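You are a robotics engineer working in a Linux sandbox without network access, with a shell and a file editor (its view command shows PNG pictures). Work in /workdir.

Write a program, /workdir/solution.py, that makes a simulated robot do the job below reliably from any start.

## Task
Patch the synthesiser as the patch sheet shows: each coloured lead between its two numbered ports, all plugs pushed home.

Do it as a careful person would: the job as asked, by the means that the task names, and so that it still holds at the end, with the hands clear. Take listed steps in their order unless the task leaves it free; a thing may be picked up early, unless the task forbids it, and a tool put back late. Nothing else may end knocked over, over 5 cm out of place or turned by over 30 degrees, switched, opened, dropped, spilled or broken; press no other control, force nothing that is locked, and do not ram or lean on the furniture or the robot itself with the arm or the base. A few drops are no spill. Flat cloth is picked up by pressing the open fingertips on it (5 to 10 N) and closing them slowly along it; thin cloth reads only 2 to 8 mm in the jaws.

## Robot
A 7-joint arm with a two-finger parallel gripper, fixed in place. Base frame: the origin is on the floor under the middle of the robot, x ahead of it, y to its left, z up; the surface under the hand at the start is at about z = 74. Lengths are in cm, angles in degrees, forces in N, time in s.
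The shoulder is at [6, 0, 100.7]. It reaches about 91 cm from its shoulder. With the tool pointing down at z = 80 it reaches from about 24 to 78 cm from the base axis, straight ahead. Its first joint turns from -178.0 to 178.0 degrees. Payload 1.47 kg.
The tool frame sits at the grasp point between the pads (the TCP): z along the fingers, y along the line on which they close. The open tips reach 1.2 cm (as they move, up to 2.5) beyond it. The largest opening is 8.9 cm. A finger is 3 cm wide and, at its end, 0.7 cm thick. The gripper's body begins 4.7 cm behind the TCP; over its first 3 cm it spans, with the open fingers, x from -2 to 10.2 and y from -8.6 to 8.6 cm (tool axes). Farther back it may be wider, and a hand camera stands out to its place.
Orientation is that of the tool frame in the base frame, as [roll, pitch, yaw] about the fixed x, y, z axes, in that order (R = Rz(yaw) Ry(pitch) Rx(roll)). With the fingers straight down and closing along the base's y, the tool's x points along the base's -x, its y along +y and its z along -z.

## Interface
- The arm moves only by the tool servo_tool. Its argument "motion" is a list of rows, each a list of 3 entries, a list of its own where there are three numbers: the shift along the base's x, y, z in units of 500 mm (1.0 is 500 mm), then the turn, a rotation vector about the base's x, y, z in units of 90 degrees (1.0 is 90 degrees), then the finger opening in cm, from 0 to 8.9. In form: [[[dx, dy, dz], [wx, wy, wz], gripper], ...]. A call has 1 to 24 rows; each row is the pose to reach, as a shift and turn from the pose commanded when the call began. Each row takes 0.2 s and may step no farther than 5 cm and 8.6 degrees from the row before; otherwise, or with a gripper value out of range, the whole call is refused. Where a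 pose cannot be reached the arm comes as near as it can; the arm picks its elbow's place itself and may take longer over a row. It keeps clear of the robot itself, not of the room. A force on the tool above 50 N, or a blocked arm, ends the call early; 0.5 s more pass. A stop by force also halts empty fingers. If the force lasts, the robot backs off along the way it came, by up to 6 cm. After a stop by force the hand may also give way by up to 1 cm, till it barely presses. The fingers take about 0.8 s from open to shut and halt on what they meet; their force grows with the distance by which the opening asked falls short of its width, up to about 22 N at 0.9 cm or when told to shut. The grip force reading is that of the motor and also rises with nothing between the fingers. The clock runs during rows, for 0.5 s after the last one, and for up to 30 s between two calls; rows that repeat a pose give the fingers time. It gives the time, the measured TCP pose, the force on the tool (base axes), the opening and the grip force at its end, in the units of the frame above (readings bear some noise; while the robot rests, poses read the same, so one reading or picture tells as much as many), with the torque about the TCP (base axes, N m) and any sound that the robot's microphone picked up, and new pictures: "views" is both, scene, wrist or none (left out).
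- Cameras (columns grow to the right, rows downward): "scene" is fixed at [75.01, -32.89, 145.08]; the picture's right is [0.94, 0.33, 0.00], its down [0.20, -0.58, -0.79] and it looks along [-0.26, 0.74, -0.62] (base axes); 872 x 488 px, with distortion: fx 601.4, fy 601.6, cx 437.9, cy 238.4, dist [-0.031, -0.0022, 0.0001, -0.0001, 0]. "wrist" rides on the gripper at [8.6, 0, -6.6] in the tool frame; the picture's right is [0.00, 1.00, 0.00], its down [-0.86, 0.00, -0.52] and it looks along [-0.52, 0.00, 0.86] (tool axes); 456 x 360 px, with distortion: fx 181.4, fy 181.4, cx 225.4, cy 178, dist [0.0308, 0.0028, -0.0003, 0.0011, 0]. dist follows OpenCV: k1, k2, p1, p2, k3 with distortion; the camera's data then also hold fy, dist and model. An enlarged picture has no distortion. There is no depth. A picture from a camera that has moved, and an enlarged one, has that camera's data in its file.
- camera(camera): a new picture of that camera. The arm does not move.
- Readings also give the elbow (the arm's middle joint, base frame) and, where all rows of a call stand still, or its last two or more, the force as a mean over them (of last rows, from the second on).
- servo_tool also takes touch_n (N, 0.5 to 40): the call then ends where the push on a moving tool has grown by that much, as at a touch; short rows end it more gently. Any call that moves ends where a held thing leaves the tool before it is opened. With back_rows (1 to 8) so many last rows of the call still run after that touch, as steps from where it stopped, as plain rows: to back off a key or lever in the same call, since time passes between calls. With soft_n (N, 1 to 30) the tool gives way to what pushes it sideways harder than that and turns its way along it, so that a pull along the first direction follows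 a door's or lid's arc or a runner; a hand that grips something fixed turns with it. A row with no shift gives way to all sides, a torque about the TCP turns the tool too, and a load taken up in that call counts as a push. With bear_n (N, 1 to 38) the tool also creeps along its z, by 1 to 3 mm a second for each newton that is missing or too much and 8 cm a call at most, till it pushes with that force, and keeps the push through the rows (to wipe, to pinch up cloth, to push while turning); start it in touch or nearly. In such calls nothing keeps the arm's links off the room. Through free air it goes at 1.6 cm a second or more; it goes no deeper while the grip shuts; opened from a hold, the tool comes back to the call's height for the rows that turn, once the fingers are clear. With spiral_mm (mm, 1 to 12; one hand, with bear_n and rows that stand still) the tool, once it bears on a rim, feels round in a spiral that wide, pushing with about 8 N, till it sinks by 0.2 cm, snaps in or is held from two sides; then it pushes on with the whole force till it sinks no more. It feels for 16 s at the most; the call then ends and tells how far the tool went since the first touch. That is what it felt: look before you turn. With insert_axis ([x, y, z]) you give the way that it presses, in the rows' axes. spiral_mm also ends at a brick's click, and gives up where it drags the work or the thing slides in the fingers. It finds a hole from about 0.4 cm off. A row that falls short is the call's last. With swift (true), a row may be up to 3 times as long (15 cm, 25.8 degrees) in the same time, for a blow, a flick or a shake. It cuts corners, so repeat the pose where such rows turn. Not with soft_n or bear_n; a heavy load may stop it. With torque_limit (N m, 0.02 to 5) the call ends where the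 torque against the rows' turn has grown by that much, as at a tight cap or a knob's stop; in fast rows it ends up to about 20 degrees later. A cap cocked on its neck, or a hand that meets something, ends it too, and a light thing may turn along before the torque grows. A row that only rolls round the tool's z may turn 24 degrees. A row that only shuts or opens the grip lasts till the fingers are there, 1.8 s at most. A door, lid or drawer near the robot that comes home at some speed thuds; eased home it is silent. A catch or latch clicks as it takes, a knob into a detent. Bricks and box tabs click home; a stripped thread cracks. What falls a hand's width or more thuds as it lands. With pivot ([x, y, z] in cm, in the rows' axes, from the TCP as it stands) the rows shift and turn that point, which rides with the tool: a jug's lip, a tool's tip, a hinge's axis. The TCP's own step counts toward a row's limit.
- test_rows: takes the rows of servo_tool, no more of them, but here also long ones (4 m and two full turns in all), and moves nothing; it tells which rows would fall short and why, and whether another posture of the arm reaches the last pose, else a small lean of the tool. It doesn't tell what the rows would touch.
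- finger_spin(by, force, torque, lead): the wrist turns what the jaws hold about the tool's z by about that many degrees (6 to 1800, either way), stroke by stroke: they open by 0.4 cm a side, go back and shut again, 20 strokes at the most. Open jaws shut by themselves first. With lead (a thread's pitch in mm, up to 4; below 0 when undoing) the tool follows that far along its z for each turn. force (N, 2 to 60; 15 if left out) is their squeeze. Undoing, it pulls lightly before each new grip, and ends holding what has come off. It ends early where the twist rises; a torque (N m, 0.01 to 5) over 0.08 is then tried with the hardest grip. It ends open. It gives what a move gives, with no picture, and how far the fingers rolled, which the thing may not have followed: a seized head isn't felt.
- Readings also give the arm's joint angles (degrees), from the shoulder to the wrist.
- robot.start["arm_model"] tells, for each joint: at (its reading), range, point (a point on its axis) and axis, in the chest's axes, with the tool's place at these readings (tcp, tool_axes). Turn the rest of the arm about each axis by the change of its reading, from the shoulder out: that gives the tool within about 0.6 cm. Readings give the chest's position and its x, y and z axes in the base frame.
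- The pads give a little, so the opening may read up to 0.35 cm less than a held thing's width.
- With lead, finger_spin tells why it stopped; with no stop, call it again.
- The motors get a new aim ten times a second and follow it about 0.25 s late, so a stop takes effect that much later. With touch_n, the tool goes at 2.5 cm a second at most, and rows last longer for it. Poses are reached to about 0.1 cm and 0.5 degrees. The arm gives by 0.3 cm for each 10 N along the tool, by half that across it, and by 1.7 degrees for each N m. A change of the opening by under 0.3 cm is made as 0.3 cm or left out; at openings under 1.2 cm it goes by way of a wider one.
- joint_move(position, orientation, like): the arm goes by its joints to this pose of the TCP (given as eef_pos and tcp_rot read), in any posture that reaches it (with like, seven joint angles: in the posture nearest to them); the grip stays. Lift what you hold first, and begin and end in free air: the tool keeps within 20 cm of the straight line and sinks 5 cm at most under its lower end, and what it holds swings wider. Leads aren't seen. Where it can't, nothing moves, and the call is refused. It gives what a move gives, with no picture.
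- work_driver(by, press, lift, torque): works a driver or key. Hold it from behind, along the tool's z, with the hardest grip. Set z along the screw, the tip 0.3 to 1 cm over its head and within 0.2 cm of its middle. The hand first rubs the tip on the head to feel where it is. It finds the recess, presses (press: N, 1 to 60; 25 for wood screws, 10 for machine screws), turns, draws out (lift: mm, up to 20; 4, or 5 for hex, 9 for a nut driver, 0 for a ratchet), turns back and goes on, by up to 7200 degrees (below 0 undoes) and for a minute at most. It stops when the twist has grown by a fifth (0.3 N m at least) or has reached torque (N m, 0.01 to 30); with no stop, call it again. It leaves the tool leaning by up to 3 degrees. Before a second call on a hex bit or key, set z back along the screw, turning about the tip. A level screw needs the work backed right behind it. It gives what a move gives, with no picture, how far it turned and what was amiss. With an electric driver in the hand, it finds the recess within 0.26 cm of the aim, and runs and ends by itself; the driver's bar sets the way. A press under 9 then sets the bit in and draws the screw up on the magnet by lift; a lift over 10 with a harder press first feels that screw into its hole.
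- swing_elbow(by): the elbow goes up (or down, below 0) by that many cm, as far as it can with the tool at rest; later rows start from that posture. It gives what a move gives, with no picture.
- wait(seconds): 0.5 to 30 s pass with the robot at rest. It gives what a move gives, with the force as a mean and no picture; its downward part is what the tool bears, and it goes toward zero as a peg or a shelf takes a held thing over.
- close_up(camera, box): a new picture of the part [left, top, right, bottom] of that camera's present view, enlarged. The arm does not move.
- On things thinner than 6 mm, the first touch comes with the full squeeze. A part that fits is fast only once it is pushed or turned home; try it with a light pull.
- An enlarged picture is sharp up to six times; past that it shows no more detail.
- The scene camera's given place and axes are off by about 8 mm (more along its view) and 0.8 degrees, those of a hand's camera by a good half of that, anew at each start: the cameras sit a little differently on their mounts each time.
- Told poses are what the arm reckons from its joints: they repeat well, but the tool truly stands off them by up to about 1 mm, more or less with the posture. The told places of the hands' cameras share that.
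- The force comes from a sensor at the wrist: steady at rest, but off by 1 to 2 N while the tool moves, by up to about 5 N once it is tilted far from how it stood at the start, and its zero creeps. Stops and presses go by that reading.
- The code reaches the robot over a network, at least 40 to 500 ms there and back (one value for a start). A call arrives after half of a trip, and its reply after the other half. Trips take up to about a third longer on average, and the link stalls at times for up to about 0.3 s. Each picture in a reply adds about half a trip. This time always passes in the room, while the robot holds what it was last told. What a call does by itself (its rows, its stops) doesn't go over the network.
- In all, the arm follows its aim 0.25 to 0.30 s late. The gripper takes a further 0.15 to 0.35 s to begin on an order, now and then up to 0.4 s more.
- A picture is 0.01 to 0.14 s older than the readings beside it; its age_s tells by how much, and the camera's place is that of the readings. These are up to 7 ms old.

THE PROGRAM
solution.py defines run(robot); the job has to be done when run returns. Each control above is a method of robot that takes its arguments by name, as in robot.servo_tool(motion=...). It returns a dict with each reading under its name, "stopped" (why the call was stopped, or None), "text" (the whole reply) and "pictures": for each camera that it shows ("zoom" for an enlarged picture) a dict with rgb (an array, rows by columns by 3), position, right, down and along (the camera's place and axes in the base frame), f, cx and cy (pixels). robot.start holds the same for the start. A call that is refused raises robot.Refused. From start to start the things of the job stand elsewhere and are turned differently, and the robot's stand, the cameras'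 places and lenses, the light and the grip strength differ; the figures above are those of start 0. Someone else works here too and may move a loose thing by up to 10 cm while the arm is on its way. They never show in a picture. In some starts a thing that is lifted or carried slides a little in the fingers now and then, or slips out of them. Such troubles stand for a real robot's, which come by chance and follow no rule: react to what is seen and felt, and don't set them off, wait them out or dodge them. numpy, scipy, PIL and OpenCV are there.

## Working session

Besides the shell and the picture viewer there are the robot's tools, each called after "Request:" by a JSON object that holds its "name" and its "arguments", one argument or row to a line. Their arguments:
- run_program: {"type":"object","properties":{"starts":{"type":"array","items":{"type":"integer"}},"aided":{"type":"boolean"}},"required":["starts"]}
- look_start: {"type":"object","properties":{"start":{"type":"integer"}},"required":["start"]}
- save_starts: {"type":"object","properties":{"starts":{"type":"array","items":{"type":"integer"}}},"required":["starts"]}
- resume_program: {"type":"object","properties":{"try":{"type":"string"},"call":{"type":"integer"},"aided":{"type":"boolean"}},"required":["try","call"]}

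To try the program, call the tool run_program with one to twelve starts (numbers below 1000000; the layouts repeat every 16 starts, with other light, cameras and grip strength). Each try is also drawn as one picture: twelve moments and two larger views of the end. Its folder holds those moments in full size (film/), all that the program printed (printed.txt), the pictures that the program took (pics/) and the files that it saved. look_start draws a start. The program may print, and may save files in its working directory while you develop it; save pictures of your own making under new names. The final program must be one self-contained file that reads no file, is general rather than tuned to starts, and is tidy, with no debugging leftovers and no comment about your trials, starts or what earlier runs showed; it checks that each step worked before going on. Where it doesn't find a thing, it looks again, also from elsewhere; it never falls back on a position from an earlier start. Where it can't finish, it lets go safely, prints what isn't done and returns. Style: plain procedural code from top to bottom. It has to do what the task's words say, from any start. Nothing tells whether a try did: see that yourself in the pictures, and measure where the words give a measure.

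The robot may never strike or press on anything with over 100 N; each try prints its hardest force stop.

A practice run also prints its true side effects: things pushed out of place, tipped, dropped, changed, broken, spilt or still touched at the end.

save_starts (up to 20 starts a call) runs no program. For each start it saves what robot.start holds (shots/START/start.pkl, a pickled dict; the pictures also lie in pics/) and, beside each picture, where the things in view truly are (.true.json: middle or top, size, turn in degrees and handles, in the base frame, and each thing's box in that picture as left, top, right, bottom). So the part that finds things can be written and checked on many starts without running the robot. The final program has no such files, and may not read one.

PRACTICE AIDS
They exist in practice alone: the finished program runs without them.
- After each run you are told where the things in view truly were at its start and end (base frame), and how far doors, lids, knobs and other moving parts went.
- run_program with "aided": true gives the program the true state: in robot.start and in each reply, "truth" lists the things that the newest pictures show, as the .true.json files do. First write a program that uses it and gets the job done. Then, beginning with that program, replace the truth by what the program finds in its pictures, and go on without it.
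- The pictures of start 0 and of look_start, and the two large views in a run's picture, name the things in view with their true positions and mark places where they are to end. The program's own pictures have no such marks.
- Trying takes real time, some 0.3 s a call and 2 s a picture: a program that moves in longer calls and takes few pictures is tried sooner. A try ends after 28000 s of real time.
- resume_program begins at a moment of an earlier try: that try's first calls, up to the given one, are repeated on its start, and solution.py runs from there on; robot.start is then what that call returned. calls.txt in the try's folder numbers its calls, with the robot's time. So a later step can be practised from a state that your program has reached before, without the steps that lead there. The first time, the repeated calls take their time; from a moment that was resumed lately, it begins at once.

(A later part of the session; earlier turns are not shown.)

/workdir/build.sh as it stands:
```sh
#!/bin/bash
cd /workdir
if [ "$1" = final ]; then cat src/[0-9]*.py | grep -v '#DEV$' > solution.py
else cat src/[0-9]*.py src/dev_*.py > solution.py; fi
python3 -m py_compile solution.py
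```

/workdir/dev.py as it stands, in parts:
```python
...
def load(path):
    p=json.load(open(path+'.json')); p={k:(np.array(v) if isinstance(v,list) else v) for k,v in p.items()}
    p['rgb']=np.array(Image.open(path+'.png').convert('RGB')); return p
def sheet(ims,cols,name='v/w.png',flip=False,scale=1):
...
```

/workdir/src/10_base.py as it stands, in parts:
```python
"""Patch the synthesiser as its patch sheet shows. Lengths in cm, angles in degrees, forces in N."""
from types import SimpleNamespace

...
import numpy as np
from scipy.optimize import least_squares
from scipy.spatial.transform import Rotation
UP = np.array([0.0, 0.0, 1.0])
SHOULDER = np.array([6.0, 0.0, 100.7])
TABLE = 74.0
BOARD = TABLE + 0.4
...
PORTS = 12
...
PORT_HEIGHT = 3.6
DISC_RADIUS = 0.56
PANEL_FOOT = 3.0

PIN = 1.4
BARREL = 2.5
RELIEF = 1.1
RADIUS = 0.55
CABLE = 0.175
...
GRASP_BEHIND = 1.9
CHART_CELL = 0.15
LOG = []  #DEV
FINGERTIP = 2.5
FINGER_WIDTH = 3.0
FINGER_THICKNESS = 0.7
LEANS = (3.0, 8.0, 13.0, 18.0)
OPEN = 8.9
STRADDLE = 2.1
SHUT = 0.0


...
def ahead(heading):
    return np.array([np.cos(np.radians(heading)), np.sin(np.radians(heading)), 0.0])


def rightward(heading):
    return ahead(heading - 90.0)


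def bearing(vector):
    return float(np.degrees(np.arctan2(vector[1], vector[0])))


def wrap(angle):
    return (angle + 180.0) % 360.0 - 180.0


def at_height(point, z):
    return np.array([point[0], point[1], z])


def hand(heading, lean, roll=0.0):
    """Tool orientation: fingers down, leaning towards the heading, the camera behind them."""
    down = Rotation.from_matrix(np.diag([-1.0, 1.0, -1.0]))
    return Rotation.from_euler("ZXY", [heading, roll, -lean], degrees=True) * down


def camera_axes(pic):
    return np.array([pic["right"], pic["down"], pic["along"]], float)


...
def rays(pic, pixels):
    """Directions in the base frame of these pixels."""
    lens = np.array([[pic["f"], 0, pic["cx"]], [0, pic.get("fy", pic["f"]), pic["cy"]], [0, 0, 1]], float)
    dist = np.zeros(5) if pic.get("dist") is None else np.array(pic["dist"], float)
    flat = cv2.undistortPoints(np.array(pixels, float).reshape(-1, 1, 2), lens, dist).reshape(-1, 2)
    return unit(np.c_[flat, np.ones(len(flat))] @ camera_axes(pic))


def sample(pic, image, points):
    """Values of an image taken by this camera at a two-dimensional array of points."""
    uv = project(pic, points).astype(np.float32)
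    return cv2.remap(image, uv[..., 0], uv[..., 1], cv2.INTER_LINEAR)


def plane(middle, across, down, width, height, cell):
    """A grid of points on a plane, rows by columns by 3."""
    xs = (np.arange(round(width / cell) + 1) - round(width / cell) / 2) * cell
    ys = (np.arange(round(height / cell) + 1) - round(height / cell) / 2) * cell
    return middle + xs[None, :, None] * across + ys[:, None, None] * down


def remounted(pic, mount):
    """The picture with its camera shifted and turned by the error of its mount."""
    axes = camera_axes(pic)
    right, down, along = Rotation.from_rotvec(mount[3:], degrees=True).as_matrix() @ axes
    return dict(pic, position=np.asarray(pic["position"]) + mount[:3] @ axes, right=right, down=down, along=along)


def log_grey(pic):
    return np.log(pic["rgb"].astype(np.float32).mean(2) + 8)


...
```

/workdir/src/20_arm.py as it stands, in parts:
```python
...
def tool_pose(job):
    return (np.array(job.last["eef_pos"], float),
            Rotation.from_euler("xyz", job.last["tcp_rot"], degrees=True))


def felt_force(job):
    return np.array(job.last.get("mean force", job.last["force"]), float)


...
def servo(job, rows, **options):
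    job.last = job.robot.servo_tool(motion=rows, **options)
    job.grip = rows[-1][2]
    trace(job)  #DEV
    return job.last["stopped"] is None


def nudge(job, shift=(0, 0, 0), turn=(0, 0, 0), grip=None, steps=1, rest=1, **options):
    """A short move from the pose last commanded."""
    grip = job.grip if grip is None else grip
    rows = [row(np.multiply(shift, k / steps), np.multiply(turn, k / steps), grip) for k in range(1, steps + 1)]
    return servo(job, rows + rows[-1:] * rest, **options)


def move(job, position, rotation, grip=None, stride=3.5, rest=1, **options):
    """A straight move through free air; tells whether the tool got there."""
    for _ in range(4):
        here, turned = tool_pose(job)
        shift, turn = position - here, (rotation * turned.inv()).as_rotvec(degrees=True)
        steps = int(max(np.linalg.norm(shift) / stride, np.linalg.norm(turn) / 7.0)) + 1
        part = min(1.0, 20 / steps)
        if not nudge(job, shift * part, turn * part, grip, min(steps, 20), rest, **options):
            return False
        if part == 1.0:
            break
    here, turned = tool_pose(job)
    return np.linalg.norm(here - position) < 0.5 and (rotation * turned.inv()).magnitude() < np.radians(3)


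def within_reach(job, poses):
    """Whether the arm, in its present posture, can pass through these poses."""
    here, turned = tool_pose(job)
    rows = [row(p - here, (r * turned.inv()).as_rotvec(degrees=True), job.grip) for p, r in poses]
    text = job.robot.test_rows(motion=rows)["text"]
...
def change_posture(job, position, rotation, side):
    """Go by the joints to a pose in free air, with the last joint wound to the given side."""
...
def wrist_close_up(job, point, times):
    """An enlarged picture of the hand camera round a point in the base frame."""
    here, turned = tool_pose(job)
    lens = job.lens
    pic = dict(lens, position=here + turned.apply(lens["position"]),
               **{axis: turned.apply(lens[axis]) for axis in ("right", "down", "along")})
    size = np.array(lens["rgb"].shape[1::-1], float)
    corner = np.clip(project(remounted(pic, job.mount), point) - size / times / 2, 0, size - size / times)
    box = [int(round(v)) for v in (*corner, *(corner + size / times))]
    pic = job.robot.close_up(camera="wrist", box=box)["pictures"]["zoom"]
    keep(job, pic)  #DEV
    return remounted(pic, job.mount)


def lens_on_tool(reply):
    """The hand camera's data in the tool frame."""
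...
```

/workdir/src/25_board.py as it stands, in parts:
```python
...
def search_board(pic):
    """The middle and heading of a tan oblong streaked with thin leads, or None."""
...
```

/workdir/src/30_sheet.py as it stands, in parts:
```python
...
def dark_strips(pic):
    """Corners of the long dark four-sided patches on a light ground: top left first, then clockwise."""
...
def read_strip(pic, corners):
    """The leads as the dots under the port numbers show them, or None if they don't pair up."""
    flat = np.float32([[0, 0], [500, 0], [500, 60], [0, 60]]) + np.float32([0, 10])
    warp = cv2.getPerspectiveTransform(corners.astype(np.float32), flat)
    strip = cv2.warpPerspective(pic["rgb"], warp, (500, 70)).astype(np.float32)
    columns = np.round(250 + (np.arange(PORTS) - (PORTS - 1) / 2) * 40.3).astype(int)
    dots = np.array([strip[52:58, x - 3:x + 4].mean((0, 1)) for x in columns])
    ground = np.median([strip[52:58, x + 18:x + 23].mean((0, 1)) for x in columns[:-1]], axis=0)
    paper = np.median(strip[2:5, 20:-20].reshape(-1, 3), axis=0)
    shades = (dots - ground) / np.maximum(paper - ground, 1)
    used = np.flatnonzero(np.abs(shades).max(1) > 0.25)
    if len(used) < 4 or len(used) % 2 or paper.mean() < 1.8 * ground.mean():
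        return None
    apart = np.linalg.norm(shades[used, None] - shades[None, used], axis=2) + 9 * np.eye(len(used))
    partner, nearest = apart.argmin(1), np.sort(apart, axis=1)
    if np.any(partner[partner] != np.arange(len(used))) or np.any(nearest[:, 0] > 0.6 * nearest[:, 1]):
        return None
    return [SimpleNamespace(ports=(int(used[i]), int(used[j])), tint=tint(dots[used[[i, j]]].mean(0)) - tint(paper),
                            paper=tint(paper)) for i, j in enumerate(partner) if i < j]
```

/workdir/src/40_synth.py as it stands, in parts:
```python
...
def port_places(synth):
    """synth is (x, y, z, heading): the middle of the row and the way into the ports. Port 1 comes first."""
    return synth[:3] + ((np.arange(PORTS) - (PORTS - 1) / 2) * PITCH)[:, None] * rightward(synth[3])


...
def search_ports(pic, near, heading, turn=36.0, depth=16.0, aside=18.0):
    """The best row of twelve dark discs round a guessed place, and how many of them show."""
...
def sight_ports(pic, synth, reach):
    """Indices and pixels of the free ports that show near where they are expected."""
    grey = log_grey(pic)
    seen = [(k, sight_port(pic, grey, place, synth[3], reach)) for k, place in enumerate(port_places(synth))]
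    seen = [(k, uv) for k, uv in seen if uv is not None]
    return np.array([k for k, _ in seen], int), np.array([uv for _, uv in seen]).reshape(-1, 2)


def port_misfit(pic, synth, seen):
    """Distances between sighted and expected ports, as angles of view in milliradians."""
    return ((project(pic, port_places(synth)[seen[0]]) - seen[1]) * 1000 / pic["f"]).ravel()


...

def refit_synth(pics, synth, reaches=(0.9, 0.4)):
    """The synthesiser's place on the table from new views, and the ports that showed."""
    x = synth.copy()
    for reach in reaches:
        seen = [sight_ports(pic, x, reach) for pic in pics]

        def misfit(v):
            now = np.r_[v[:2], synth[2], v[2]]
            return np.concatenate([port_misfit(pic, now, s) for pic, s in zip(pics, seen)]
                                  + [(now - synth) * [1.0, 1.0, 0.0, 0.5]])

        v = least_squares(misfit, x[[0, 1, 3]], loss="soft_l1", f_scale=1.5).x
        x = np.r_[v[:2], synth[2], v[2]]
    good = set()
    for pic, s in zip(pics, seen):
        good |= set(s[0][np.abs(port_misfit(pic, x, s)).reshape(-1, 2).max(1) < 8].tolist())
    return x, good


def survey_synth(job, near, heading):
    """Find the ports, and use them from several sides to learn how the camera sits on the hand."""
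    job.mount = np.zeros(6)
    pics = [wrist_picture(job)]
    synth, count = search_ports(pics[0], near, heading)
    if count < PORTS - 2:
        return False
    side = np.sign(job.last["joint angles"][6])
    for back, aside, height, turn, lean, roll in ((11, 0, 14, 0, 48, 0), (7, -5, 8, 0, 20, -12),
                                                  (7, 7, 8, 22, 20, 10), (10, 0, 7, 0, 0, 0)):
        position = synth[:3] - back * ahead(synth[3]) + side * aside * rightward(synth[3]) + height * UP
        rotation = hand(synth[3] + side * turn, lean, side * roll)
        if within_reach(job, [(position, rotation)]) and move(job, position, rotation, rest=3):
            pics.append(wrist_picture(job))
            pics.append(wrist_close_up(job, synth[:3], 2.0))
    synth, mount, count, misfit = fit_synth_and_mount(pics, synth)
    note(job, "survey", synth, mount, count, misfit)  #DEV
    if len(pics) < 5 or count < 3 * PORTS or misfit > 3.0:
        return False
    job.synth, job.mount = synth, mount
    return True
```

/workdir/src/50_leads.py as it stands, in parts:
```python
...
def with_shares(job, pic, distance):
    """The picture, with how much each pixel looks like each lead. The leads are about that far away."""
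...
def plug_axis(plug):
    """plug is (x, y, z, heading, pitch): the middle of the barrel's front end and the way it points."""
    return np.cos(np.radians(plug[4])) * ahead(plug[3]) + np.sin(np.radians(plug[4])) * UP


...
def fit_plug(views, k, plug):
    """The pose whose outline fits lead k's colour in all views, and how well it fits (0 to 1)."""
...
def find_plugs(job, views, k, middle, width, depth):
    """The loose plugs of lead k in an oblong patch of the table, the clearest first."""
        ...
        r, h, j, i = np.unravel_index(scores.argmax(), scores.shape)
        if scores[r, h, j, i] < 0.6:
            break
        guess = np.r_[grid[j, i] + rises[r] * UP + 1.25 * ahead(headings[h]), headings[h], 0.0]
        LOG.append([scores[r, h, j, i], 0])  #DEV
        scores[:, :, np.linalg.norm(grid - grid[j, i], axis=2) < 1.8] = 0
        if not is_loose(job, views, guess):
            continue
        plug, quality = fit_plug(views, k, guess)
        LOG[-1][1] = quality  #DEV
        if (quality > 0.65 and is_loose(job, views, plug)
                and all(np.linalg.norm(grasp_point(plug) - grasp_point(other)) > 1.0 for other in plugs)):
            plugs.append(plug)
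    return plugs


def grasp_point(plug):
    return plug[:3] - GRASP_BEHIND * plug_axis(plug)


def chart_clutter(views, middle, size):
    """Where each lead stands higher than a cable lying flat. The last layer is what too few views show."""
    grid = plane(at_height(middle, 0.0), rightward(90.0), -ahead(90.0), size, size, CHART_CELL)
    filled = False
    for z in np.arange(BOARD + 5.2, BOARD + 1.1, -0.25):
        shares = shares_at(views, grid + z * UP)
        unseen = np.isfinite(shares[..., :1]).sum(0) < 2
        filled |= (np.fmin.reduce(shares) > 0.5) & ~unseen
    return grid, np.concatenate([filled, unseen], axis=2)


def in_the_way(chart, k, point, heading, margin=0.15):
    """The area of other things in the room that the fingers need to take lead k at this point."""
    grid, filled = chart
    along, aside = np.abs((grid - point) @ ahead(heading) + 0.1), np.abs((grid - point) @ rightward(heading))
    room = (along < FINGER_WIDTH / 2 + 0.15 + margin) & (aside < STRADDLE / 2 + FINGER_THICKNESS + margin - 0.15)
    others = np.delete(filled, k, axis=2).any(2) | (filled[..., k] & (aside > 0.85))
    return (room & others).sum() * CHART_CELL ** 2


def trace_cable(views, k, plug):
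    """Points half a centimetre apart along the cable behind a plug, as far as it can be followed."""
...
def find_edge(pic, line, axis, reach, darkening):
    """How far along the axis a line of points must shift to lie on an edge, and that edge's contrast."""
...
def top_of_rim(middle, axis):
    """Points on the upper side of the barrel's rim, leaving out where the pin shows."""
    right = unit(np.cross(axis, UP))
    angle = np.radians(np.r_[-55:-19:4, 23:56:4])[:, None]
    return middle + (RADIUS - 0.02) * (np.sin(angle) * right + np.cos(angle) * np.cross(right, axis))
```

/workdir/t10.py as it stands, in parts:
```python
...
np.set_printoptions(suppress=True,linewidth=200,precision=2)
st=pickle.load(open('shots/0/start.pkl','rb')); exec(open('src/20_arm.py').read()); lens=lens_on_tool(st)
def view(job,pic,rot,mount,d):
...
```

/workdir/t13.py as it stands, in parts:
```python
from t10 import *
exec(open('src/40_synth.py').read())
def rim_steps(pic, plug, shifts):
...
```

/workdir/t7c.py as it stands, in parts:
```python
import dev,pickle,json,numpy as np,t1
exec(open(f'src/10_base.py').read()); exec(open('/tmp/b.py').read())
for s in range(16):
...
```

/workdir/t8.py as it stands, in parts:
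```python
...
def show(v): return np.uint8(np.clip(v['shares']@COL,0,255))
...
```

```bash
cd /workdir && python3 - <<'E'
import re
def sub(f,a,b):
    s=open(f).read(); assert s.count(a)==1,(f,a,s.count(a)); open(f,'w').write(s.replace(a,b))
sub('src/10_base.py','''PANEL_FOOT = 3.0
''','''PANEL_FOOT = 3.0
SYNTH_TOP = TABLE + 7.7
SYNTH_HALF_WIDTH = 21.0
''')
sub('src/10_base.py','''LEANS = (3.0, 8.0, 13.0, 18.0)
''','''HAND_POINTS = np.array([[x, y, z] for xs, half, z in (((-1.5, 1.5), 1.8, 2.5), ((-1.5, 1.5), 4.5, -1.5),
                                                      ((-2.0, 4.0, 10.2), 7.0, -4.7))
                        for x in xs for y in (-half, 0.0, half)])
LEANS = (3.0, 8.0, 13.0, 18.0)
CRUISE = TABLE + 12.5
CARRY = TABLE + PORT_HEIGHT + 2.6
STAND_OFF = 2.3
SNAG = 5.0
''')
sub('src/10_base.py','''STRADDLE = 2.1
''','''STRADDLE = 2.1
PINCH = 1.4
''')
sub('src/20_arm.py','''    trace(job)  #DEV
    return job.last["stopped"] is None


def wrist_picture(job):
    pic = job.robot.camera(camera="wrist")["pictures"]["wrist"]
    keep(job, pic)  #DEV
    return remounted(pic, job.mount)
''','''    trace(job)  #DEV
    job.side = side
    return job.last["stopped"] is None


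def easy_heading(job, position, heading, margin):
    """The heading nearest to a wanted one that the last joint allows at this place."""
    outward = bearing(position - SHOULDER)
    return outward + job.side * max(job.side * wrap(heading - outward), margin)


def rise(job, height=CRUISE):
    here, turned = tool_pose(job)
    return here[2] > height - 0.5 or move(job, at_height(here, height), turned, rest=0)


def take_view_from(job, position, rotation):
    """Bring the open hand to a pose above the work and let it settle."""
    return rise(job) and within_reach(job, [(position, rotation)]) and move(job, position, rotation, OPEN, rest=2)


def from_hand(job, pic):
    """A picture of the hand camera with what is known about its mount."""
    keep(job, pic)  #DEV
    return dict(remounted(pic, job.mount), **{"hand axes": tool_pose(job)[1].apply(camera_axes(job.lens))})


def wrist_picture(job):
    return from_hand(job, job.robot.camera(camera="wrist")["pictures"]["wrist"])
''')
sub('src/20_arm.py','''    pic = job.robot.close_up(camera="wrist", box=box)["pictures"]["zoom"]
    keep(job, pic)  #DEV
    return remounted(pic, job.mount)
''','''    return from_hand(job, job.robot.close_up(camera="wrist", box=box)["pictures"]["zoom"])
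''')
sub('src/30_sheet.py','''for i, j in enumerate(partner) if i < j]

''','''for i, j in enumerate(partner) if i < j]


def read_sheet(job):
    """Read the leads and their ports off the sheet behind the synthesiser; several readings have to agree."""
    synth, votes = job.synth, {}
    for back, aside, height, lean in ((13, 0, 21, 55), (15, -9, 24, 52), (15, 9, 24, 52), (22, 0, 26, 45)):
        position = synth[:3] - back * ahead(synth[3]) + aside * rightward(synth[3]) + height * UP
        if not take_view_from(job, position, hand(easy_heading(job, position, synth[3], 5.0), lean)):
            continue
        pic = wrist_picture(job)
        strips = sorted(dark_strips(pic), key=lambda c: (read_strip(pic, c) is None, -np.ptp(c[:, 0])))
        if not strips:
            continue
        times = np.clip(0.7 * pic["rgb"].shape[1] / np.ptp(strips[0][:, 0]), 1.2, 3.0)
        zoom = wrist_close_up(job, pic["position"] + 40 * rays(pic, strips[0].mean(0))[0], times)
        for leads in filter(None, (read_strip(zoom, corners) for corners in dark_strips(zoom))):
            votes.setdefault(tuple(lead.ports for lead in leads), []).append(leads)
        readings = max(votes.values(), key=len, default=[])
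        note(job, "sheet", {k: len(v) for k, v in votes.items()})  #DEV
        if len(readings) >= max(3, 0.7 * sum(map(len, votes.values()))):
            job.leads = readings[len(readings) // 2]
            return True
    return False

''')
s=open('src/40_synth.py').read()
a=s.index('def refit_synth'); b=s.index('def survey_synth')
s=s[:a]+'''def refit_synth(pic, synth, reaches):
    """The synthesiser's place from the free ports in one more view, and the ports that showed."""
    place = synth
    for reach in reaches:
        seen = sight_ports(pic, place, reach)
        place = least_squares(lambda v: np.r_[port_misfit(pic, v, seen), (v - synth) * [2.0, 2.0, 10.0, 1.5]],
                              place, loss="soft_l1", f_scale=1.5).x
    return place, seen[0][np.abs(port_misfit(pic, place, seen)).reshape(-1, 2).max(1) < 8]


def lettering(pic, grey, synth, spare=0.0):
    """The band of print above the ports, which no plug hides, as it shows if the synthesiser stands there."""
    band = sample(pic, grey, plane(synth[:3] + 1.75 * UP, rightward(synth[3]), -UP, 36.0 + 2 * spare, 2.0, 0.125))
    return cv2.GaussianBlur(band, (0, 0), 0.8) - cv2.blur(band, (17, 5))


def track_synth(job, pic):
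    """The synthesiser's place by its lettering, searched for widely if it has been moved; None if not found."""
    grey = log_grey(pic)

    def misfit(v):
        band = lettering(pic, grey, np.r_[v[:2], job.synth[2], v[2]])
        return (band / np.linalg.norm(band) - job.lettering / np.linalg.norm(job.lettering)).ravel()

    for turn, reach in ((3.0, 1.5), (24.0, 12.0)):
        best = (-np.inf, None)
        for heading in job.synth[3] + np.arange(-turn, turn + 0.1, 1.0):
            for depth in np.arange(-reach, reach + 0.1, 0.3):
                middle = job.synth[:3] + depth * ahead(heading)
                scores = cv2.matchTemplate(lettering(pic, grey, np.r_[middle, heading], reach), job.lettering,
                                           cv2.TM_CCOEFF_NORMED)[0]
                if scores.max() > best[0]:
                    aside = scores.argmax() * 0.125 - reach
                    best = (scores.max(), np.r_[(middle + aside * rightward(heading))[:2], heading])
        fit = minimize(lambda v: misfit(v) @ misfit(v), best[1], method="Nelder-Mead",
                       options=dict(initial_simplex=best[1] + np.vstack([np.zeros(3), np.diag([0.1, 0.1, 0.4])]),
                                    xatol=0.005, fatol=1e-4))
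        note(job, "track", fit.x - job.synth[[0, 1, 3]], 1 - fit.fun / 2)  #DEV
        if 1 - fit.fun / 2 > 0.6:
            return np.r_[fit.x[:2], job.synth[2], fit.x[2]]
    return None


'''+s[b:]
s=s.replace('''    side = np.sign(job.last["joint angles"][6])
''','').replace('+ side * aside * rightward','+ job.side * aside * rightward').replace('''        rotation = hand(synth[3] + side * turn, lean, side * roll)
        if within_reach(job, [(position, rotation)]) and move(job, position, rotation, rest=3):
''','''        rotation = hand(easy_heading(job, position, synth[3] + job.side * turn, 0.0), lean, job.side * roll)
        if within_reach(job, [(position, rotation)]) and move(job, position, rotation, rest=3):
''').replace('''    job.synth, job.mount = synth, mount
    return True
''','''    job.synth, job.mount, job.lettering = synth, mount, None
    return True

''')
open('src/40_synth.py','w').write(s)
sub('src/10_base.py','import least_squares','import least_squares, minimize')
sub('src/50_leads.py','''        plug, quality = fit_plug(views, k, guess)
        LOG[-1][1] = quality  #DEV
''','''        plug, quality = fit_plug(views, k, guess)
        if quality > 0.4:
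            reverse = np.r_[plug[:3] - BARREL * plug_axis(plug), plug[3] + 180.0, -plug[4]]
            other = fit_plug(views, k, reverse)  #DEV
            LOG[-1][1:] = quality, other[1]  #DEV
            plug, quality = max((plug, quality), other, key=lambda fit: fit[1])
''')
sub('src/50_leads.py','''def chart_clutter(views, middle, size):
    """Where each lead stands higher than a cable lying flat. The last layer is what too few views show."""''','''def chart_clutter(views, middle, size, lowest):
    """Where each lead stands at that height or above. The last layer is what too few views show."""''')
sub('src/50_leads.py','np.arange(BOARD + 5.2, BOARD + 1.1, -0.25)','np.arange(lowest, BOARD + 5.3, 0.2)')
sub('src/50_leads.py','''def in_the_way(chart, k, point, heading, margin=0.15):''','''def in_the_way(chart, k, point, heading, opening):''')
sub('src/50_leads.py','''    room = (along < FINGER_WIDTH / 2 + 0.15 + margin) & (aside < STRADDLE / 2 + FINGER_THICKNESS + margin - 0.15)
''','''    room = (along < FINGER_WIDTH / 2 + 0.3) & (aside < opening / 2 + FINGER_THICKNESS)
''')
E
cat > src/60_look.py <<'E'
# ---------------------------------------------------------------- looking round

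def find_work(job):
    """Find the board from the scene camera or else with the hand's, then the ports and the sheet."""
    start, upright = tool_pose(job)
    board = search_board(job.robot.start["pictures"]["scene"])
    for azimuth in (None, 30.0, -10.0, 70.0, -50.0):
        if azimuth is not None:
            position = at_height(SHOULDER + 42 * ahead(azimuth), max(start[2], TABLE + 30))
            if not (rise(job, TABLE + 20) and change_posture(job, position, hand(azimuth + 15, 0.0), 1)):
                continue
            nudge(job)
            board = search_board(wrist_picture(job))
        if board is None:
            continue
        middle, heading = board
        note(job, "board", middle, heading)  #DEV
        front = middle + 4 * ahead(heading)
        side = 1 if wrap(heading - bearing(front - SHOULDER)) > 0 else -1
        if (change_posture(job, front + 22 * UP, hand(heading, 25.0), side)
                and move(job, front + 16.5 * UP, hand(heading, 25.0), OPEN, rest=3)
                and survey_synth(job, middle + 19 * ahead(heading), heading) and read_sheet(job)):
            return True
    return False


def overview_pose(job, back=14.0, aside=0.0):
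    synth = job.synth
    position = synth[:3] - back * ahead(synth[3]) + aside * rightward(synth[3]) + 17 * UP
    return position, hand(easy_heading(job, position, synth[3], 5.0), 10.0)


def overview(job):
    """A view of all leads and ports, in which the synthesiser's place is brought up to date; None if it is gone."""
    for back in (14.0, 14.0, 19.0, 14.0):
        position, rotation = overview_pose(job, back)
        if not take_view_from(job, position, rotation):
            if not (rise(job, TABLE + 20) and change_posture(job, position, rotation, job.side) and nudge(job)):
                continue
        pic = wrist_picture(job)
        if job.lettering is None:
            synth, free = refit_synth(pic, job.synth, (0.9, 0.4))
            if len(free) < PORTS - 2:
                synth, count = search_ports(pic, job.synth[:3], job.synth[3])
                job.synth = synth if count >= PORTS - 2 else job.synth
                continue
            job.lettering = lettering(pic, log_grey(pic), synth)
        synth = track_synth(job, pic)
        if synth is None:
            continue
        moved = np.abs(port_places(synth) - port_places(job.synth)).max()
        job.synth = synth
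        if moved < 2.0:
            return with_shares(job, pic, 25.0)
    return None


def loose_plugs(job, view, k):
    """The loose plugs of lead k that an overview shows, from left to right."""
    plugs = find_plugs(job, [view], k, job.synth[:3] - 15 * ahead(job.synth[3]), 68.0, 34.0)
    return sorted(plugs[:len(free_ports(job, k))], key=lambda plug: plug[:3] @ rightward(job.synth[3]))


def close_looks(job, point):
    """Three enlarged views down on a point, far enough apart to tell heights."""
    views, outward = [], bearing(point - SHOULDER)
    point_back = max(np.linalg.norm((point - SHOULDER)[:2]) - 59.0, 0.0)
    for back, aside in ((3.0, -7.0), (12.0, 0.0), (3.0, 7.0)):
        eye = point - max(back, point_back + back / 2) * ahead(outward) + aside * rightward(outward)
        rotation = hand(bearing(eye - SHOULDER) + 22 * job.side, 5.0)
        if take_view_from(job, at_height(eye - rotation.apply(job.lens["position"]), CRUISE), rotation):
            pic = wrist_close_up(job, point, 2.0)
            views.append(with_shares(job, pic, np.linalg.norm(point - pic["position"])))
    return views


def sight_nose(job, nose, axis):
    """Where the held plug's front end shows in the tool frame near where it should be, or None."""
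    here, turned = tool_pose(job)
    middle, way = here + turned.apply(nose), turned.apply(axis)
    shift, contrast = find_edge(wrist_close_up(job, middle, 6.0), top_of_rim(middle, way), way, 0.6, False)
    note(job, "nose", nose, shift, contrast)  #DEV
    return nose + shift * axis if contrast > 0.15 and abs(shift) < 0.55 else None


def seat_gap(job, port):
    """How far the plug in a port stands out from home, by its shoulder against the panel's foot; None if hidden."""
    place, forward, right = port_places(job.synth)[port], ahead(job.synth[3]), rightward(job.synth[3])
    pic = wrist_close_up(job, place - forward, 4.0)
    foot = place - PANEL_FOOT * UP + np.r_[-2.0:-0.7:0.1, 0.8:2.1:0.1][:, None] * right
    foot_shift, foot_contrast = find_edge(pic, foot, forward, 0.6, False)
    shift, contrast = find_edge(pic, top_of_rim(place - (BARREL + 0.3) * forward, forward), forward, 0.8, True)
    note(job, "seat", port + 1, 0.3 - shift, contrast, "foot", foot_shift, foot_contrast)  #DEV
    return 0.3 - shift + foot_shift if min(contrast, foot_contrast) > 0.1 else None


E
cat > src/70_handle.py <<'E'
# ---------------------------------------------------------------- handling plugs and cables

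def clear_of_synth(job, position, rotation):
    points = position + rotation.apply(HAND_POINTS)
    offsets = points - job.synth[:3]
    return not np.any((offsets @ ahead(job.synth[3]) > -0.2) & (points[:, 2] < SYNTH_TOP)
                      & (np.abs(offsets @ rightward(job.synth[3])) < SYNTH_HALF_WIDTH))


def grasp_poses(point, rotation):
    """The tool high above a thing, and with the fingertips well below its middle."""
    low = point - 0.7 * UP - rotation.apply([0, 0, FINGERTIP])
    return [(at_height(low, CRUISE), rotation), (low, rotation)]


def can_grasp(job, point, rotation, then=()):
    above, low = grasp_poses(point, rotation)
    return (clear_of_synth(job, low[0] + 0.3 * UP, rotation)
            and within_reach(job, [above, low, (low[0] + 4 * UP, rotation), *then]))


def grasp(job, point, rotation, opening, clearance):
    """Lower the fingers round a thing and shut them; tells how wide the thing is, 0 if they didn't get to it."""
    (above, _), (low, _) = grasp_poses(point, rotation)
    if not (move(job, above, rotation, opening, rest=0) and move(job, low + 5.5 * UP, rotation)
            and move(job, low + 1.3 * UP, rotation, touch_n=3)):
        return 0.0
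    job.empty_force = felt_force(job)
    touched = not nudge(job, low - tool_pose(job)[0], steps=10, rest=0, touch_n=3)
    nudge(job, clearance * UP * touched)
    note(job, "depth", 0.7 + low[2] - tool_pose(job)[0][2])  #DEV
    if tool_pose(job)[0][2] > low[2] + 0.75:
        return 0.0
    nudge(job, grip=SHUT, rest=4)
    return job.last["grip_width"]


def release(job, opening):
    nudge(job, grip=opening, rest=3)
    rise(job)


def haul(job, position, rotation, limit=SNAG):
    """Move with a lead in the fingers; tells whether it got there without snagging or being lost."""
    width = job.last["grip_width"]
    arrived = move(job, position, rotation, touch_n=limit)
    pull = np.linalg.norm(felt_force(job) - job.empty_force)
    note(job, "haul", arrived, pull)  #DEV
    return arrived and pull < limit + 1.0 and abs(job.last["grip_width"] - width) < 0.2


def set_down(job, way):
    """Take what the fingers hold along these poses, lower it at the last one and let go."""
    for position, rotation in way[:-1]:
        move(job, position, rotation, touch_n=SNAG + 2)
    move(job, *way[-1], stride=0.4, rest=0, touch_n=2.5)
    release(job, STRADDLE)


def pull_clear(job, k, plug):
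    """Draw a plug out from under other leads by its own cable, pinched where there is room."""
    views = close_looks(job, at_height(plug[:3] - 9 * plug_axis(plug), BOARD + RADIUS))
    if len(views) < 2:
        return False
    path = trace_cable(views, k, plug)[0]
    if len(path) < 8:
        return False
    chart = chart_clutter(views, path.mean(0), 22.0, BOARD + CABLE)
    stash(job, "pull", views=views, chart=chart, path=path, plug=plug, k=k)  #DEV
    for i in range(4, len(path) - 2):
        point, along = path[i], bearing(path[i - 2] - path[i + 2])
        if in_the_way(chart, k, point, along, STRADDLE) > 0.08:
            continue
        shift = at_height(point - grasp_point(plug), 0.0)
        for turn in (0.0, 15.0 * job.side, 180.0):
            rotation = hand(along + turn, 0.0)
            low = grasp_poses(point, rotation)[1][0]
            if not can_grasp(job, point, rotation, [(low + shift, rotation)]):
                continue
            width = grasp(job, point, rotation, PINCH, 0.0)
            note(job, "pinch", i, point, width, "shift", shift)  #DEV
            here = tool_pose(job)[0]
            drawn = 0.15 < width < 0.5 and haul(job, here + 0.8 * UP, rotation)
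            drawn = drawn and haul(job, here + shift + 0.8 * UP, rotation)
            release(job, PINCH)
            return drawn
    return False


def port_pose(job, port, nose, tilt, gap):
    """The tool's pose that puts the held plug's front end that far before a port."""
    rotation = hand(job.synth[3], tilt)
    return port_places(job.synth)[port] - gap * ahead(job.synth[3]) - rotation.apply(nose), rotation


def choose_grip(job, plug, port):
    """The hand's orientation on the plug, and its lean against the plug, with which the port is in reach too."""
    for skew in (0.0, 12.0 * job.side):
        for lean in LEANS:
            tilt = lean - min(plug[4], 0.0)
            rotation = hand(plug[3] + skew, tilt + plug[4])
            if tilt > 25 or tilt + plug[4] > 25:
                break
            nose = hand(0.0, tilt).inv().apply([GRASP_BEHIND, 0.0, 0.4]) + [0.0, 0.0, FINGERTIP]
            home, level = port_pose(job, port, nose, tilt, -0.6)
            spare = hand(job.synth[3] - 3.0 * job.side, tilt)
            if can_grasp(job, grasp_point(plug), rotation,
                         [(port_pose(job, port, nose, tilt, STAND_OFF)[0] + 2.6 * UP, level), (home, spare)]):
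                return rotation, tilt
    return None


def change_side(job):
    rise(job, TABLE + 20)
    move(job, *overview_pose(job))
    job.side = -job.side
    if not change_posture(job, *overview_pose(job), job.side):
        job.side = 1 if job.last["joint angles"][6] > 0 else -1


def lay_straight(job, plug):
    """Lift a plug and lay it down nearer to the robot, turned towards the ports as far as the arm allows."""
    point = grasp_point(plug)
    spot = at_height(point - 3.0 * ahead(bearing(point - SHOULDER)), BOARD + RADIUS)
    for lean in LEANS:
        rotation = hand(plug[3], lean)
        for margin in (-25.0, -10.0, 5.0):
            turned = hand(easy_heading(job, spot, job.synth[3], margin), lean)
            end = grasp_poses(spot, turned)[1][0]
            if clear_of_synth(job, end, turned) and can_grasp(job, point, rotation, [(end + 3 * UP, turned)]):
                width = grasp(job, point, rotation, STRADDLE, 0.08)
                note(job, "relay", width, margin)  #DEV
                if abs(width - 2 * RADIUS) > 0.15:
                    release(job, STRADDLE)
                    return False
                here = tool_pose(job)[0]
                moved = haul(job, here + 2 * UP, rotation) and haul(job, at_height(end, here[2] + 2), turned)
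                now, turned = tool_pose(job)
                set_down(job, [(at_height(now, end[2] + 0.4), turned)])
                return moved
    return False


def push_home(job, port, nose, rotation):
    """Push the held plug in step by step, giving way to side forces; tells whether it snapped home."""
    forward = ahead(job.synth[3])
    frame = np.array([forward, rightward(job.synth[3]), UP])
    place, zero, snapped = port_places(job.synth)[port], felt_force(job), False

    def state():
        here, turned = tool_pose(job)
        return (here + turned.apply(nose) - place) @ forward, frame @ (felt_force(job) - zero), turned

    if not nudge(job, (-0.7 - state()[0]) * forward, steps=10, rest=0, touch_n=6) and state()[0] < -1.05:
        nudge(job, rest=2, bear_n=8, spiral_mm=4, insert_axis=forward.tolist())
        note(job, "spiral", state()[0], state()[1])  #DEV
    for _ in range(30):
        depth, force, turned = state()
        snapped = snapped or "snap" in job.last["text"]
        note(job, "push", depth, force)  #DEV
        if -force[0] > (11 if snapped or depth < -1.05 else 25) or depth > 0.9 or job.last["grip_width"] < 0.8:
            break
        nudge(job, 0.13 * forward + 0.03 * force[1:] @ frame[1:], 0.5 * (rotation * turned.inv()).as_rotvec(degrees=True),
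              rest=2, pivot=turned.apply(nose).tolist())
    for _ in range(3):
        force = state()[1]
        if np.linalg.norm(force) < 4:
            break
        nudge(job, 0.022 * force @ frame, rest=2)
    return snapped


def plug_in(job, plug, port, rotation, tilt):
    """Take a plug to a port and push it home. Tells what went wrong, if anything; the fingers end empty."""
    width = grasp(job, grasp_point(plug), rotation, STRADDLE, 0.08)
    here, turned = tool_pose(job)
    axis = hand(0.0, tilt).inv().apply(ahead(0.0))
    nose = turned.inv().apply(grasp_point(plug) - here) * [1, 0, 1] + GRASP_BEHIND * axis
    note(job, "grip", width, here[2], nose, tilt)  #DEV
    nose = sight_nose(job, nose, axis) if abs(width - 2 * RADIUS) < 0.12 else None
    if nose is None:
        release(job, STRADDLE)
        return "no clean grip"
    before, level = port_pose(job, port, nose, tilt, STAND_OFF)
    over = before + (CARRY - job.synth[2]) * UP
    near = max(5.0 - (job.synth[:3] - here) @ ahead(job.synth[3]), 0.0)
    way = [(here, turned), (at_height(here - near * ahead(job.synth[3]), max(over[2], here[2] + 1.5)), turned),
           (over, level), (before, level)]
    for leg in range(1, len(way)):
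        if not haul(job, *way[leg]):
            if job.last["grip_width"] < 0.8:
                release(job, STRADDLE)
                return "slipped"
            set_down(job, way[leg - 1::-1])
            return "snagged"
    nudge(job)
    now = sight_nose(job, nose, axis)
    if now is None or np.linalg.norm(now - nose) > 0.25:
        set_down(job, way[-2::-1])
        return "slipped"
    synth, free = refit_synth(wrist_picture(job), job.synth, (0.6, 0.4))
    note(job, "refit", (port_places(synth) - port_places(job.synth))[port], free + 1)  #DEV
    if len(free) >= 2:
        job.synth = synth
    before, level = port_pose(job, port, now, tilt, STAND_OFF - 0.3)
    move(job, before, level, rest=2)
    snapped = push_home(job, port, now, level)
    if not snapped and (tool_pose(job)[0] - before) @ ahead(job.synth[3]) < STAND_OFF - 0.3 - 0.9:
        set_down(job, way[::-1])
        return "missed the port"
    nudge(job, grip=STRADDLE - 0.2, rest=3)
    here, turned = tool_pose(job)
    move(job, here + 3.5 * UP - 0.7 * ahead(job.synth[3]), level, rest=2)
    gap = seat_gap(job, port)
    note(job, "seated", port + 1, snapped, gap)  #DEV
    rise(job)
    return None


E
cat > src/90_run.py <<'E'
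# ---------------------------------------------------------------- the job

def free_ports(job, k):
    return [port for port in job.leads[k].ports if port not in job.seated]


def cover(job, k, plugs):
    """How badly the loop that lead k will form gets in the way of these plugs."""
    ends = port_places(job.synth)[list(job.leads[k].ports)]
    half = max(np.linalg.norm(ends[1] - ends[0]) / 2, 2.0)
    angle = np.linspace(0, np.pi, 40)[:, None]
    loop = (ends.mean(0) + half * np.cos(angle) * rightward(job.synth[3])
            - (3.0 + (14.5 - 0.45 * half) * np.sin(angle) ** 0.6) * ahead(job.synth[3]))
    outline = np.float32(loop[:, :2])
    inside = np.array([cv2.pointPolygonTest(outline, tuple(grasp_point(plug)[:2]), True) for plug in plugs])
    return float(np.sum(np.where(inside > 0, np.clip(1.5 - inside / 4, 0.6, 1), np.clip(1.5 + inside / 2.5, 0, 1))))


def choose_lead(job, view, waiting):
    """The lead to go on with, and its loose plugs: a begun one, or the first of the least cluttered order."""
    begun = [k for k in waiting if len(free_ports(job, k)) == 1]
    if begun:
        return begun[0], loose_plugs(job, view, begun[0])
    plugs = {k: loose_plugs(job, view, k) for k in waiting}
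    covers = {(a, b): cover(job, a, plugs[b]) for a, b in permutations(waiting, 2)}
    order = min(permutations(waiting), key=lambda order: sum(covers[pair] for pair in combinations(order, 2)))
    note(job, "order", [NAME(job, k) for k in order], {NAME(job, k): len(p) for k, p in plugs.items()})  #DEV
    return order[0], plugs[order[0]]


def choose_end(job, k, plugs):
    """The plug to take next and its port, so that the lead is neither twisted nor dragged far."""
    ports, right = free_ports(job, k), rightward(job.synth[3])
    places = port_places(job.synth)[ports]
    if len(plugs) == 1:
        return plugs[0], ports[np.argmin(np.linalg.norm(places - plugs[0][:3], axis=1))]
    way = 1 if (places.mean(0) - np.mean(plugs, axis=0)[:3]) @ right > 0 else -1
    first, second = (1, 0) if way > 0 else (0, 1)
    stretched = np.linalg.norm(places[first] - plugs[second][:3]) > 24.0
    return plugs[first], ports[second if stretched and way != job.side else first]


def advance(job, k, plug, port, trouble):
    """One attempt at one plug, given what went wrong at the last one. Tells what keeps it from being home."""
    views = close_looks(job, grasp_point(plug))
    LOG.clear()  #DEV
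    plugs = find_plugs(job, views, k, grasp_point(plug), 14.0, 14.0) if len(views) > 1 else []
    note(job, "close", NAME(job, k), port + 1, LOG, *[CHECK(job, k, p) for p in plugs])  #DEV
    if not plugs:
        stash(job, "lost", views=views, plug=plug, k=k)  #DEV
        return "not seen"
    plug = min(plugs, key=lambda other: np.linalg.norm(grasp_point(other) - grasp_point(plug)))
    chart = chart_clutter(views, grasp_point(plug), 8.0, max(BOARD + 1.2, plug[2] - 0.5))
    stash(job, "grasp", views=views, chart=chart, plug=plug, k=k)  #DEV
    blocked = in_the_way(chart, k, grasp_point(plug), plug[3], STRADDLE) > 0.08
    note(job, "way", in_the_way(chart, k, grasp_point(plug), plug[3], STRADDLE))  #DEV
    if blocked or trouble in ("no clean grip", "snagged"):
        return "drawn clear" if pull_clear(job, k, plug) else "covered"
    grip = choose_grip(job, plug, port)
    if grip is None:
        change_side(job)
        grip = choose_grip(job, plug, port)
    if grip is None:
        if wrap(plug[3] - bearing(plug[:3] - SHOULDER)) * job.side < 0:
            change_side(job)
        return "laid straight" if lay_straight(job, plug) or pull_clear(job, k, plug) else "out of reach"
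    return plug_in(job, plug, port, *grip)


def patch(job):
    attempts, troubles = [0] * len(job.leads), [None] * len(job.leads)
    while True:
        waiting = [k for k in range(len(job.leads)) if free_ports(job, k) and attempts[k] < 7]
        view = overview(job)
        if view is None or not waiting:
            return
        k, plugs = choose_lead(job, view, waiting)
        attempts[k] += 1
        if not plugs:
            stash(job, "none", views=[view], k=k)  #DEV
            note(job, "==", NAME(job, k), "none seen")  #DEV
            troubles[k] = "not seen"
            continue
        plug, port = choose_end(job, k, plugs)
        troubles[k] = advance(job, k, plug, port, troubles[k])
        note(job, "==", NAME(job, k), port + 1, troubles[k])  #DEV
        if troubles[k] is None:
            job.seated[port] = k


def run(robot):
    job = SimpleNamespace(robot=robot, last=robot.start, grip=OPEN, side=1, lens=lens_on_tool(robot.start),
                          mount=np.zeros(6), synth=None, lettering=None, leads=[], seated={}, empty_force=None)
    if not find_work(job):
        print("Nothing is patched: the synthesiser or its sheet was not found.")
        return
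    patch(job)
    missing = [port + 1 for k in range(len(job.leads)) for port in free_ports(job, k)]
    print(f"Not plugged in: ports {missing}." if missing else "All leads are patched.")
E
python3 - <<'E'
f='/workdir/src/10_base.py'; s=open(f).read()
s=s.replace('from types import','from itertools import combinations, permutations\nfrom types import'); open(f,'w').write(s)
E
cat > src/dev_log.py <<'E'


import pickle as _pickle
_OUT = []
_PICS = []
_STASH = []
_TRUTH = {}
_NAMES = {(3, 7): "orange", (9, 10): "white", (1, 4): "blue", (6, 8): "pink", (5, 11): "purple"}


def NAME(job, k):
    return _NAMES.get(tuple(job.leads[k].ports), str(k))


def CHECK(job, k, p):
    S = job.synth
    d = p[:3] - S[:3]
    s = "| t %.1f s %.1f z %.2f h %.0f p %.0f" % (d @ rightward(S[3]), -d @ ahead(S[3]), p[2], wrap(p[3] - S[3]), p[4])
    T = [t for t in _TRUTH.get("last", []) if t["name"] == NAME(job, k) + " synth plug"]
    if T:
        c = p[:3] - 1.1 * plug_axis(p)
        t = min(T, key=lambda t: np.linalg.norm(c - t["centre"]))
        d = c - t["centre"]
        s += " err " + _fmt(np.array([d @ ahead(p[3]), d @ rightward(p[3]), d[2], (p[3] - t["yaw"]) % 180 - 90, t["tilt"]]))
    return s


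def _fmt(v):
    if isinstance(v, np.ndarray): return str(np.round(v.astype(float), 2).tolist())
    if isinstance(v, (float, np.floating)): return "%.2f" % v
    if isinstance(v, list): return "[" + " ".join(_fmt(x) for x in v) + "]"
    return str(v).replace("\n", " / ")


def note(job, *a):
    _OUT.append("%6.1f " % job.last["clock"] + " ".join(_fmt(v) for v in a))


def trace(job):
    r = job.last
    extra = [l for l in r["text"].split("\n") if ":" not in l or l.split(":")[0] not in (
        "clock", "eef_pos", "tcp_rot", "force", "mean force", "torque", "grip_width", "grasp_force", "joint angles", "elbow",
        "joints allow a turn about the tool's z of", "chest position", "chest axes")]
    note(job, "   .", "#%d" % job.robot.calls, np.array(r["eef_pos"]), np.array(r["tcp_rot"]), np.array(r["force"]), r["grip_width"], "j7", r["joint angles"][6], *extra)


def keep(job, pic):
    import sys
    f = sys._getframe(3)
    _PICS.append(dict(pic=pic, mount=job.mount.copy(), synth=None if job.synth is None else job.synth.copy(),
                      pos=job.last["eef_pos"], rot=job.last["tcp_rot"], by=f.f_code.co_name, clock=job.last["clock"],
                      truth=_TRUTH.get("last"), seated=dict(job.seated)))
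    note(job, "   pic", len(_PICS) - 1, f.f_code.co_name)


def stash(job, what, views=(), **kw):
    ids = [next(i for i in range(len(_PICS) - 1, -1, -1) if _PICS[i]["pic"]["rgb"] is v["rgb"]) for v in views]
    if "chart" in kw: kw["chart"] = (np.float32(kw["chart"][0]), kw["chart"][1])
    _STASH.append(dict(kw, what=what, views=ids, clock=job.last["clock"], synth=job.synth.copy(), seated=dict(job.seated)))
    _TRUTH["job"] = job
    note(job, "   stash", len(_STASH) - 1, what, ids)


class _Counted:
    def __init__(self, robot):
        self._robot, self.calls = robot, 0

    def __getattr__(self, name):
        v = getattr(self._robot, name)
        if name in ("start", "Refused"): return v

        def call(**kw):
            self.calls += 1
            r = v(**kw)
            if r.get("pictures") and "truth" in r: _TRUTH["last"] = r["truth"]
            return r
        return call


_run = run


def run(robot):
    try:
        _run(_Counted(robot))
    except Exception:
        import traceback
        _OUT.append(traceback.format_exc())
        print(_OUT[-1][-300:])
    finally:
        open("out.txt", "w").write("\n".join(_OUT) + "\n")
        job = _TRUTH.get("job")
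        _pickle.dump(dict(pics=_PICS, stash=_STASH, leads=job and job.leads, lens=job and job.lens, lettering=job and job.lettering), open("pics.pkl", "wb"))
E
./build.sh && python3 -m pyflakes solution.py 2>&1 | head; wc solution.py
```

```text
python3.13: No module named pyflakes
 1244  7450 59466 solution.py
```

```bash
cd /workdir
cat > lib.py <<'E'
import dev,pickle,json,time,glob,sys,numpy as np
np.set_printoptions(suppress=True,linewidth=200,precision=2)
for f in sorted(glob.glob('/workdir/src/[0-9]*.py')): exec(open(f).read())
def _fmt(v):
    if isinstance(v, np.ndarray): return str(np.round(v.astype(float), 2).tolist())
    if isinstance(v, (float, np.floating)): return "%.2f" % v
    return str(v)
def note(job,*a): print('   ',*[_fmt(v) for v in a])
COL=np.array([[0,80,255],[255,140,0],[150,0,220],[255,90,150],[255,255,255]])
IDX=dict(blue=0,orange=1,purple=2,pink=3,white=4)
def show(v): return np.uint8(np.clip(np.nan_to_num(v['shares'])@COL,0,255))
def load_run(name):
    D=pickle.load(open(f'/workdir/runs/{name}/pics.pkl','rb'))
    job=SimpleNamespace(leads=D['leads'],lens=D['lens'],lettering=D['lettering'],seated={},synth=None)
    return job,D['pics'],D['stash']
def pic_of(job,e):
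    R=Rotation.from_euler('xyz',e['rot'],degrees=True)
    p=remounted(e['pic'],e['mount']); p['hand axes']=R.apply(camera_axes(job.lens)); return p
def draw_chart(chart,plugs=(),path=None,scale=3):
    grid,f=chart; im=np.uint8(np.clip(f[...,:5]@COL+f[...,5:]*50,0,255))
    im=cv2.resize(im,None,fx=scale,fy=scale,interpolation=cv2.INTER_NEAREST)
    px=lambda p:(int(((p[0]-grid[0,0,0])/CHART_CELL+0.5)*scale),int(((grid[0,0,1]-p[1])/CHART_CELL+0.5)*scale))
    for g,h in plugs:
        pts=[px(g+a*ahead(h)+b*rightward(h)) for a,b in ((1.7,1.75),(1.7,-1.75),(-1.9,-1.75),(-1.9,1.75))]
        cv2.polylines(im,[np.array(pts)],True,(0,255,0),1)
    if path is not None:
        for p in path: cv2.circle(im,px(p),2,(0,255,255),-1)
    return im
E
cat > t16.py <<'E'
from lib import *
P=pickle.load(open('runs/007_start0/pics.pkl','rb'))
job=SimpleNamespace(synth=P[9]['synth'])
p=remounted(P[9]['pic'],P[9]['mount']); S,free=refit_synth(p,job.synth,(0.9,0.4)); print(S-job.synth,free)
job.lettering=lettering(p,log_grey(p),S); ims=[]
for k in (9,20,33,45,58,69,80,92,105,117,len(P)-1):
    p=remounted(P[k]['pic'],P[k]['mount']); t=time.time(); s=track_synth(job,p); 
    if s is not None:
        r,free=refit_synth(p,s,(0.6,0.4)); print(k,'%.1fs'%(time.time()-t),r-s,free); job.synth=s
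        ims.append(np.uint8(np.clip(128+200*lettering(p,log_grey(p),s),0,255)))
dev.sheet(ims,1,scale=3)
E
python3 t16.py
```

```text
[-0.03 -0.03 -0.   -0.05] [ 0  3  4  5  6  7  8 10 11]
    track [-0.03, -0.03, -0.04] 1.00
9 0.2s [ 0.  0. -0. -0.] [ 0  3  4  5  6  7  8 10 11]
    track [0.04, -0.03, 0.01] 0.93
20 0.2s [-0.02  0.05 -0.    0.02] [ 0  3  4  5  6  7  8 11]
    track [0.02, -0.02, 0.0] 0.95
33 0.2s [-0.02  0.05 -0.01  0.04] [ 0  3  4  5  6  7  8 11]
    track [-0.0, 0.0, -0.01] 0.95
45 0.3s [-0.01  0.02  0.02  0.07] [0 3 4 5 6 7 8]
    track [0.03, 0.05, -0.06] 0.94
58 0.3s [-0.06 -0.01  0.01  0.03] [0 1 3 4 6 7 8]
    track [-0.1, 0.03, -0.21] 0.90
69 0.3s [-0.08  0.01  0.01 -0.01] [0 1 3 4 6 7 8]
    track [-0.02, -0.0, -0.05] 0.94
80 0.2s [-0.06  0.01  0.02  0.06] [0 1 3 4 6 7 8]
    track [-0.02, 0.03, 0.04] 0.96
92 0.2s [-0.03 -0.    0.01 -0.  ] [0 3 4 6 7 8]
    track [0.08, -0.02, -0.04] 0.90
105 0.3s [-0.1  -0.    0.01  0.01] [0 1 3 4 7 8]
    track [-0.05, 0.01, -0.05] 0.91
117 0.2s [-0.07  0.01  0.01  0.03] [0 1 3 4 7 8]
    track [-0.03, 0.11, -0.24] 0.45
    track [2.63, 1.86, -11.86] 0.45
```

View /workdir/v/w.png

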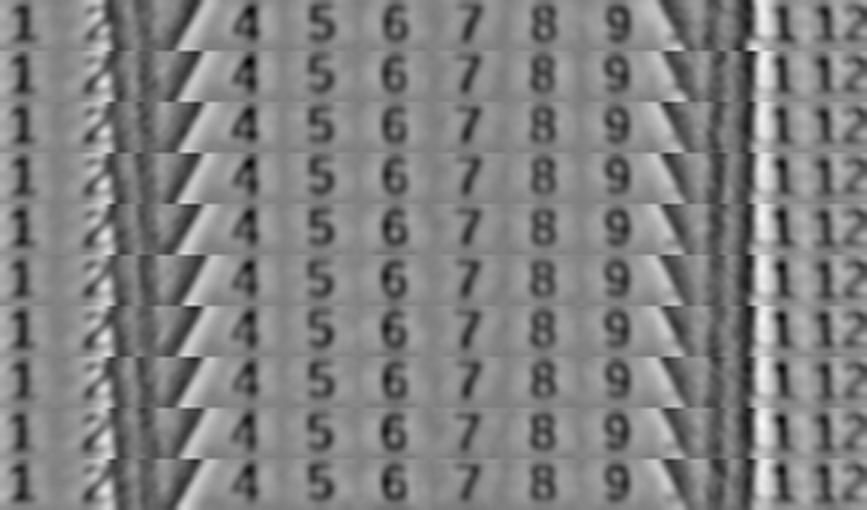

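```bash
cd /workdir && sed -i 's/aside \* rightward(synth\[3\]) + 17 \* UP/aside * rightward(synth[3]) + 20 * UP/; s/return with_shares(job, pic, 25.0)/return with_shares(job, pic, 29.0)/' src/60_look.py && ./build.sh
```

```text
(no output)
```

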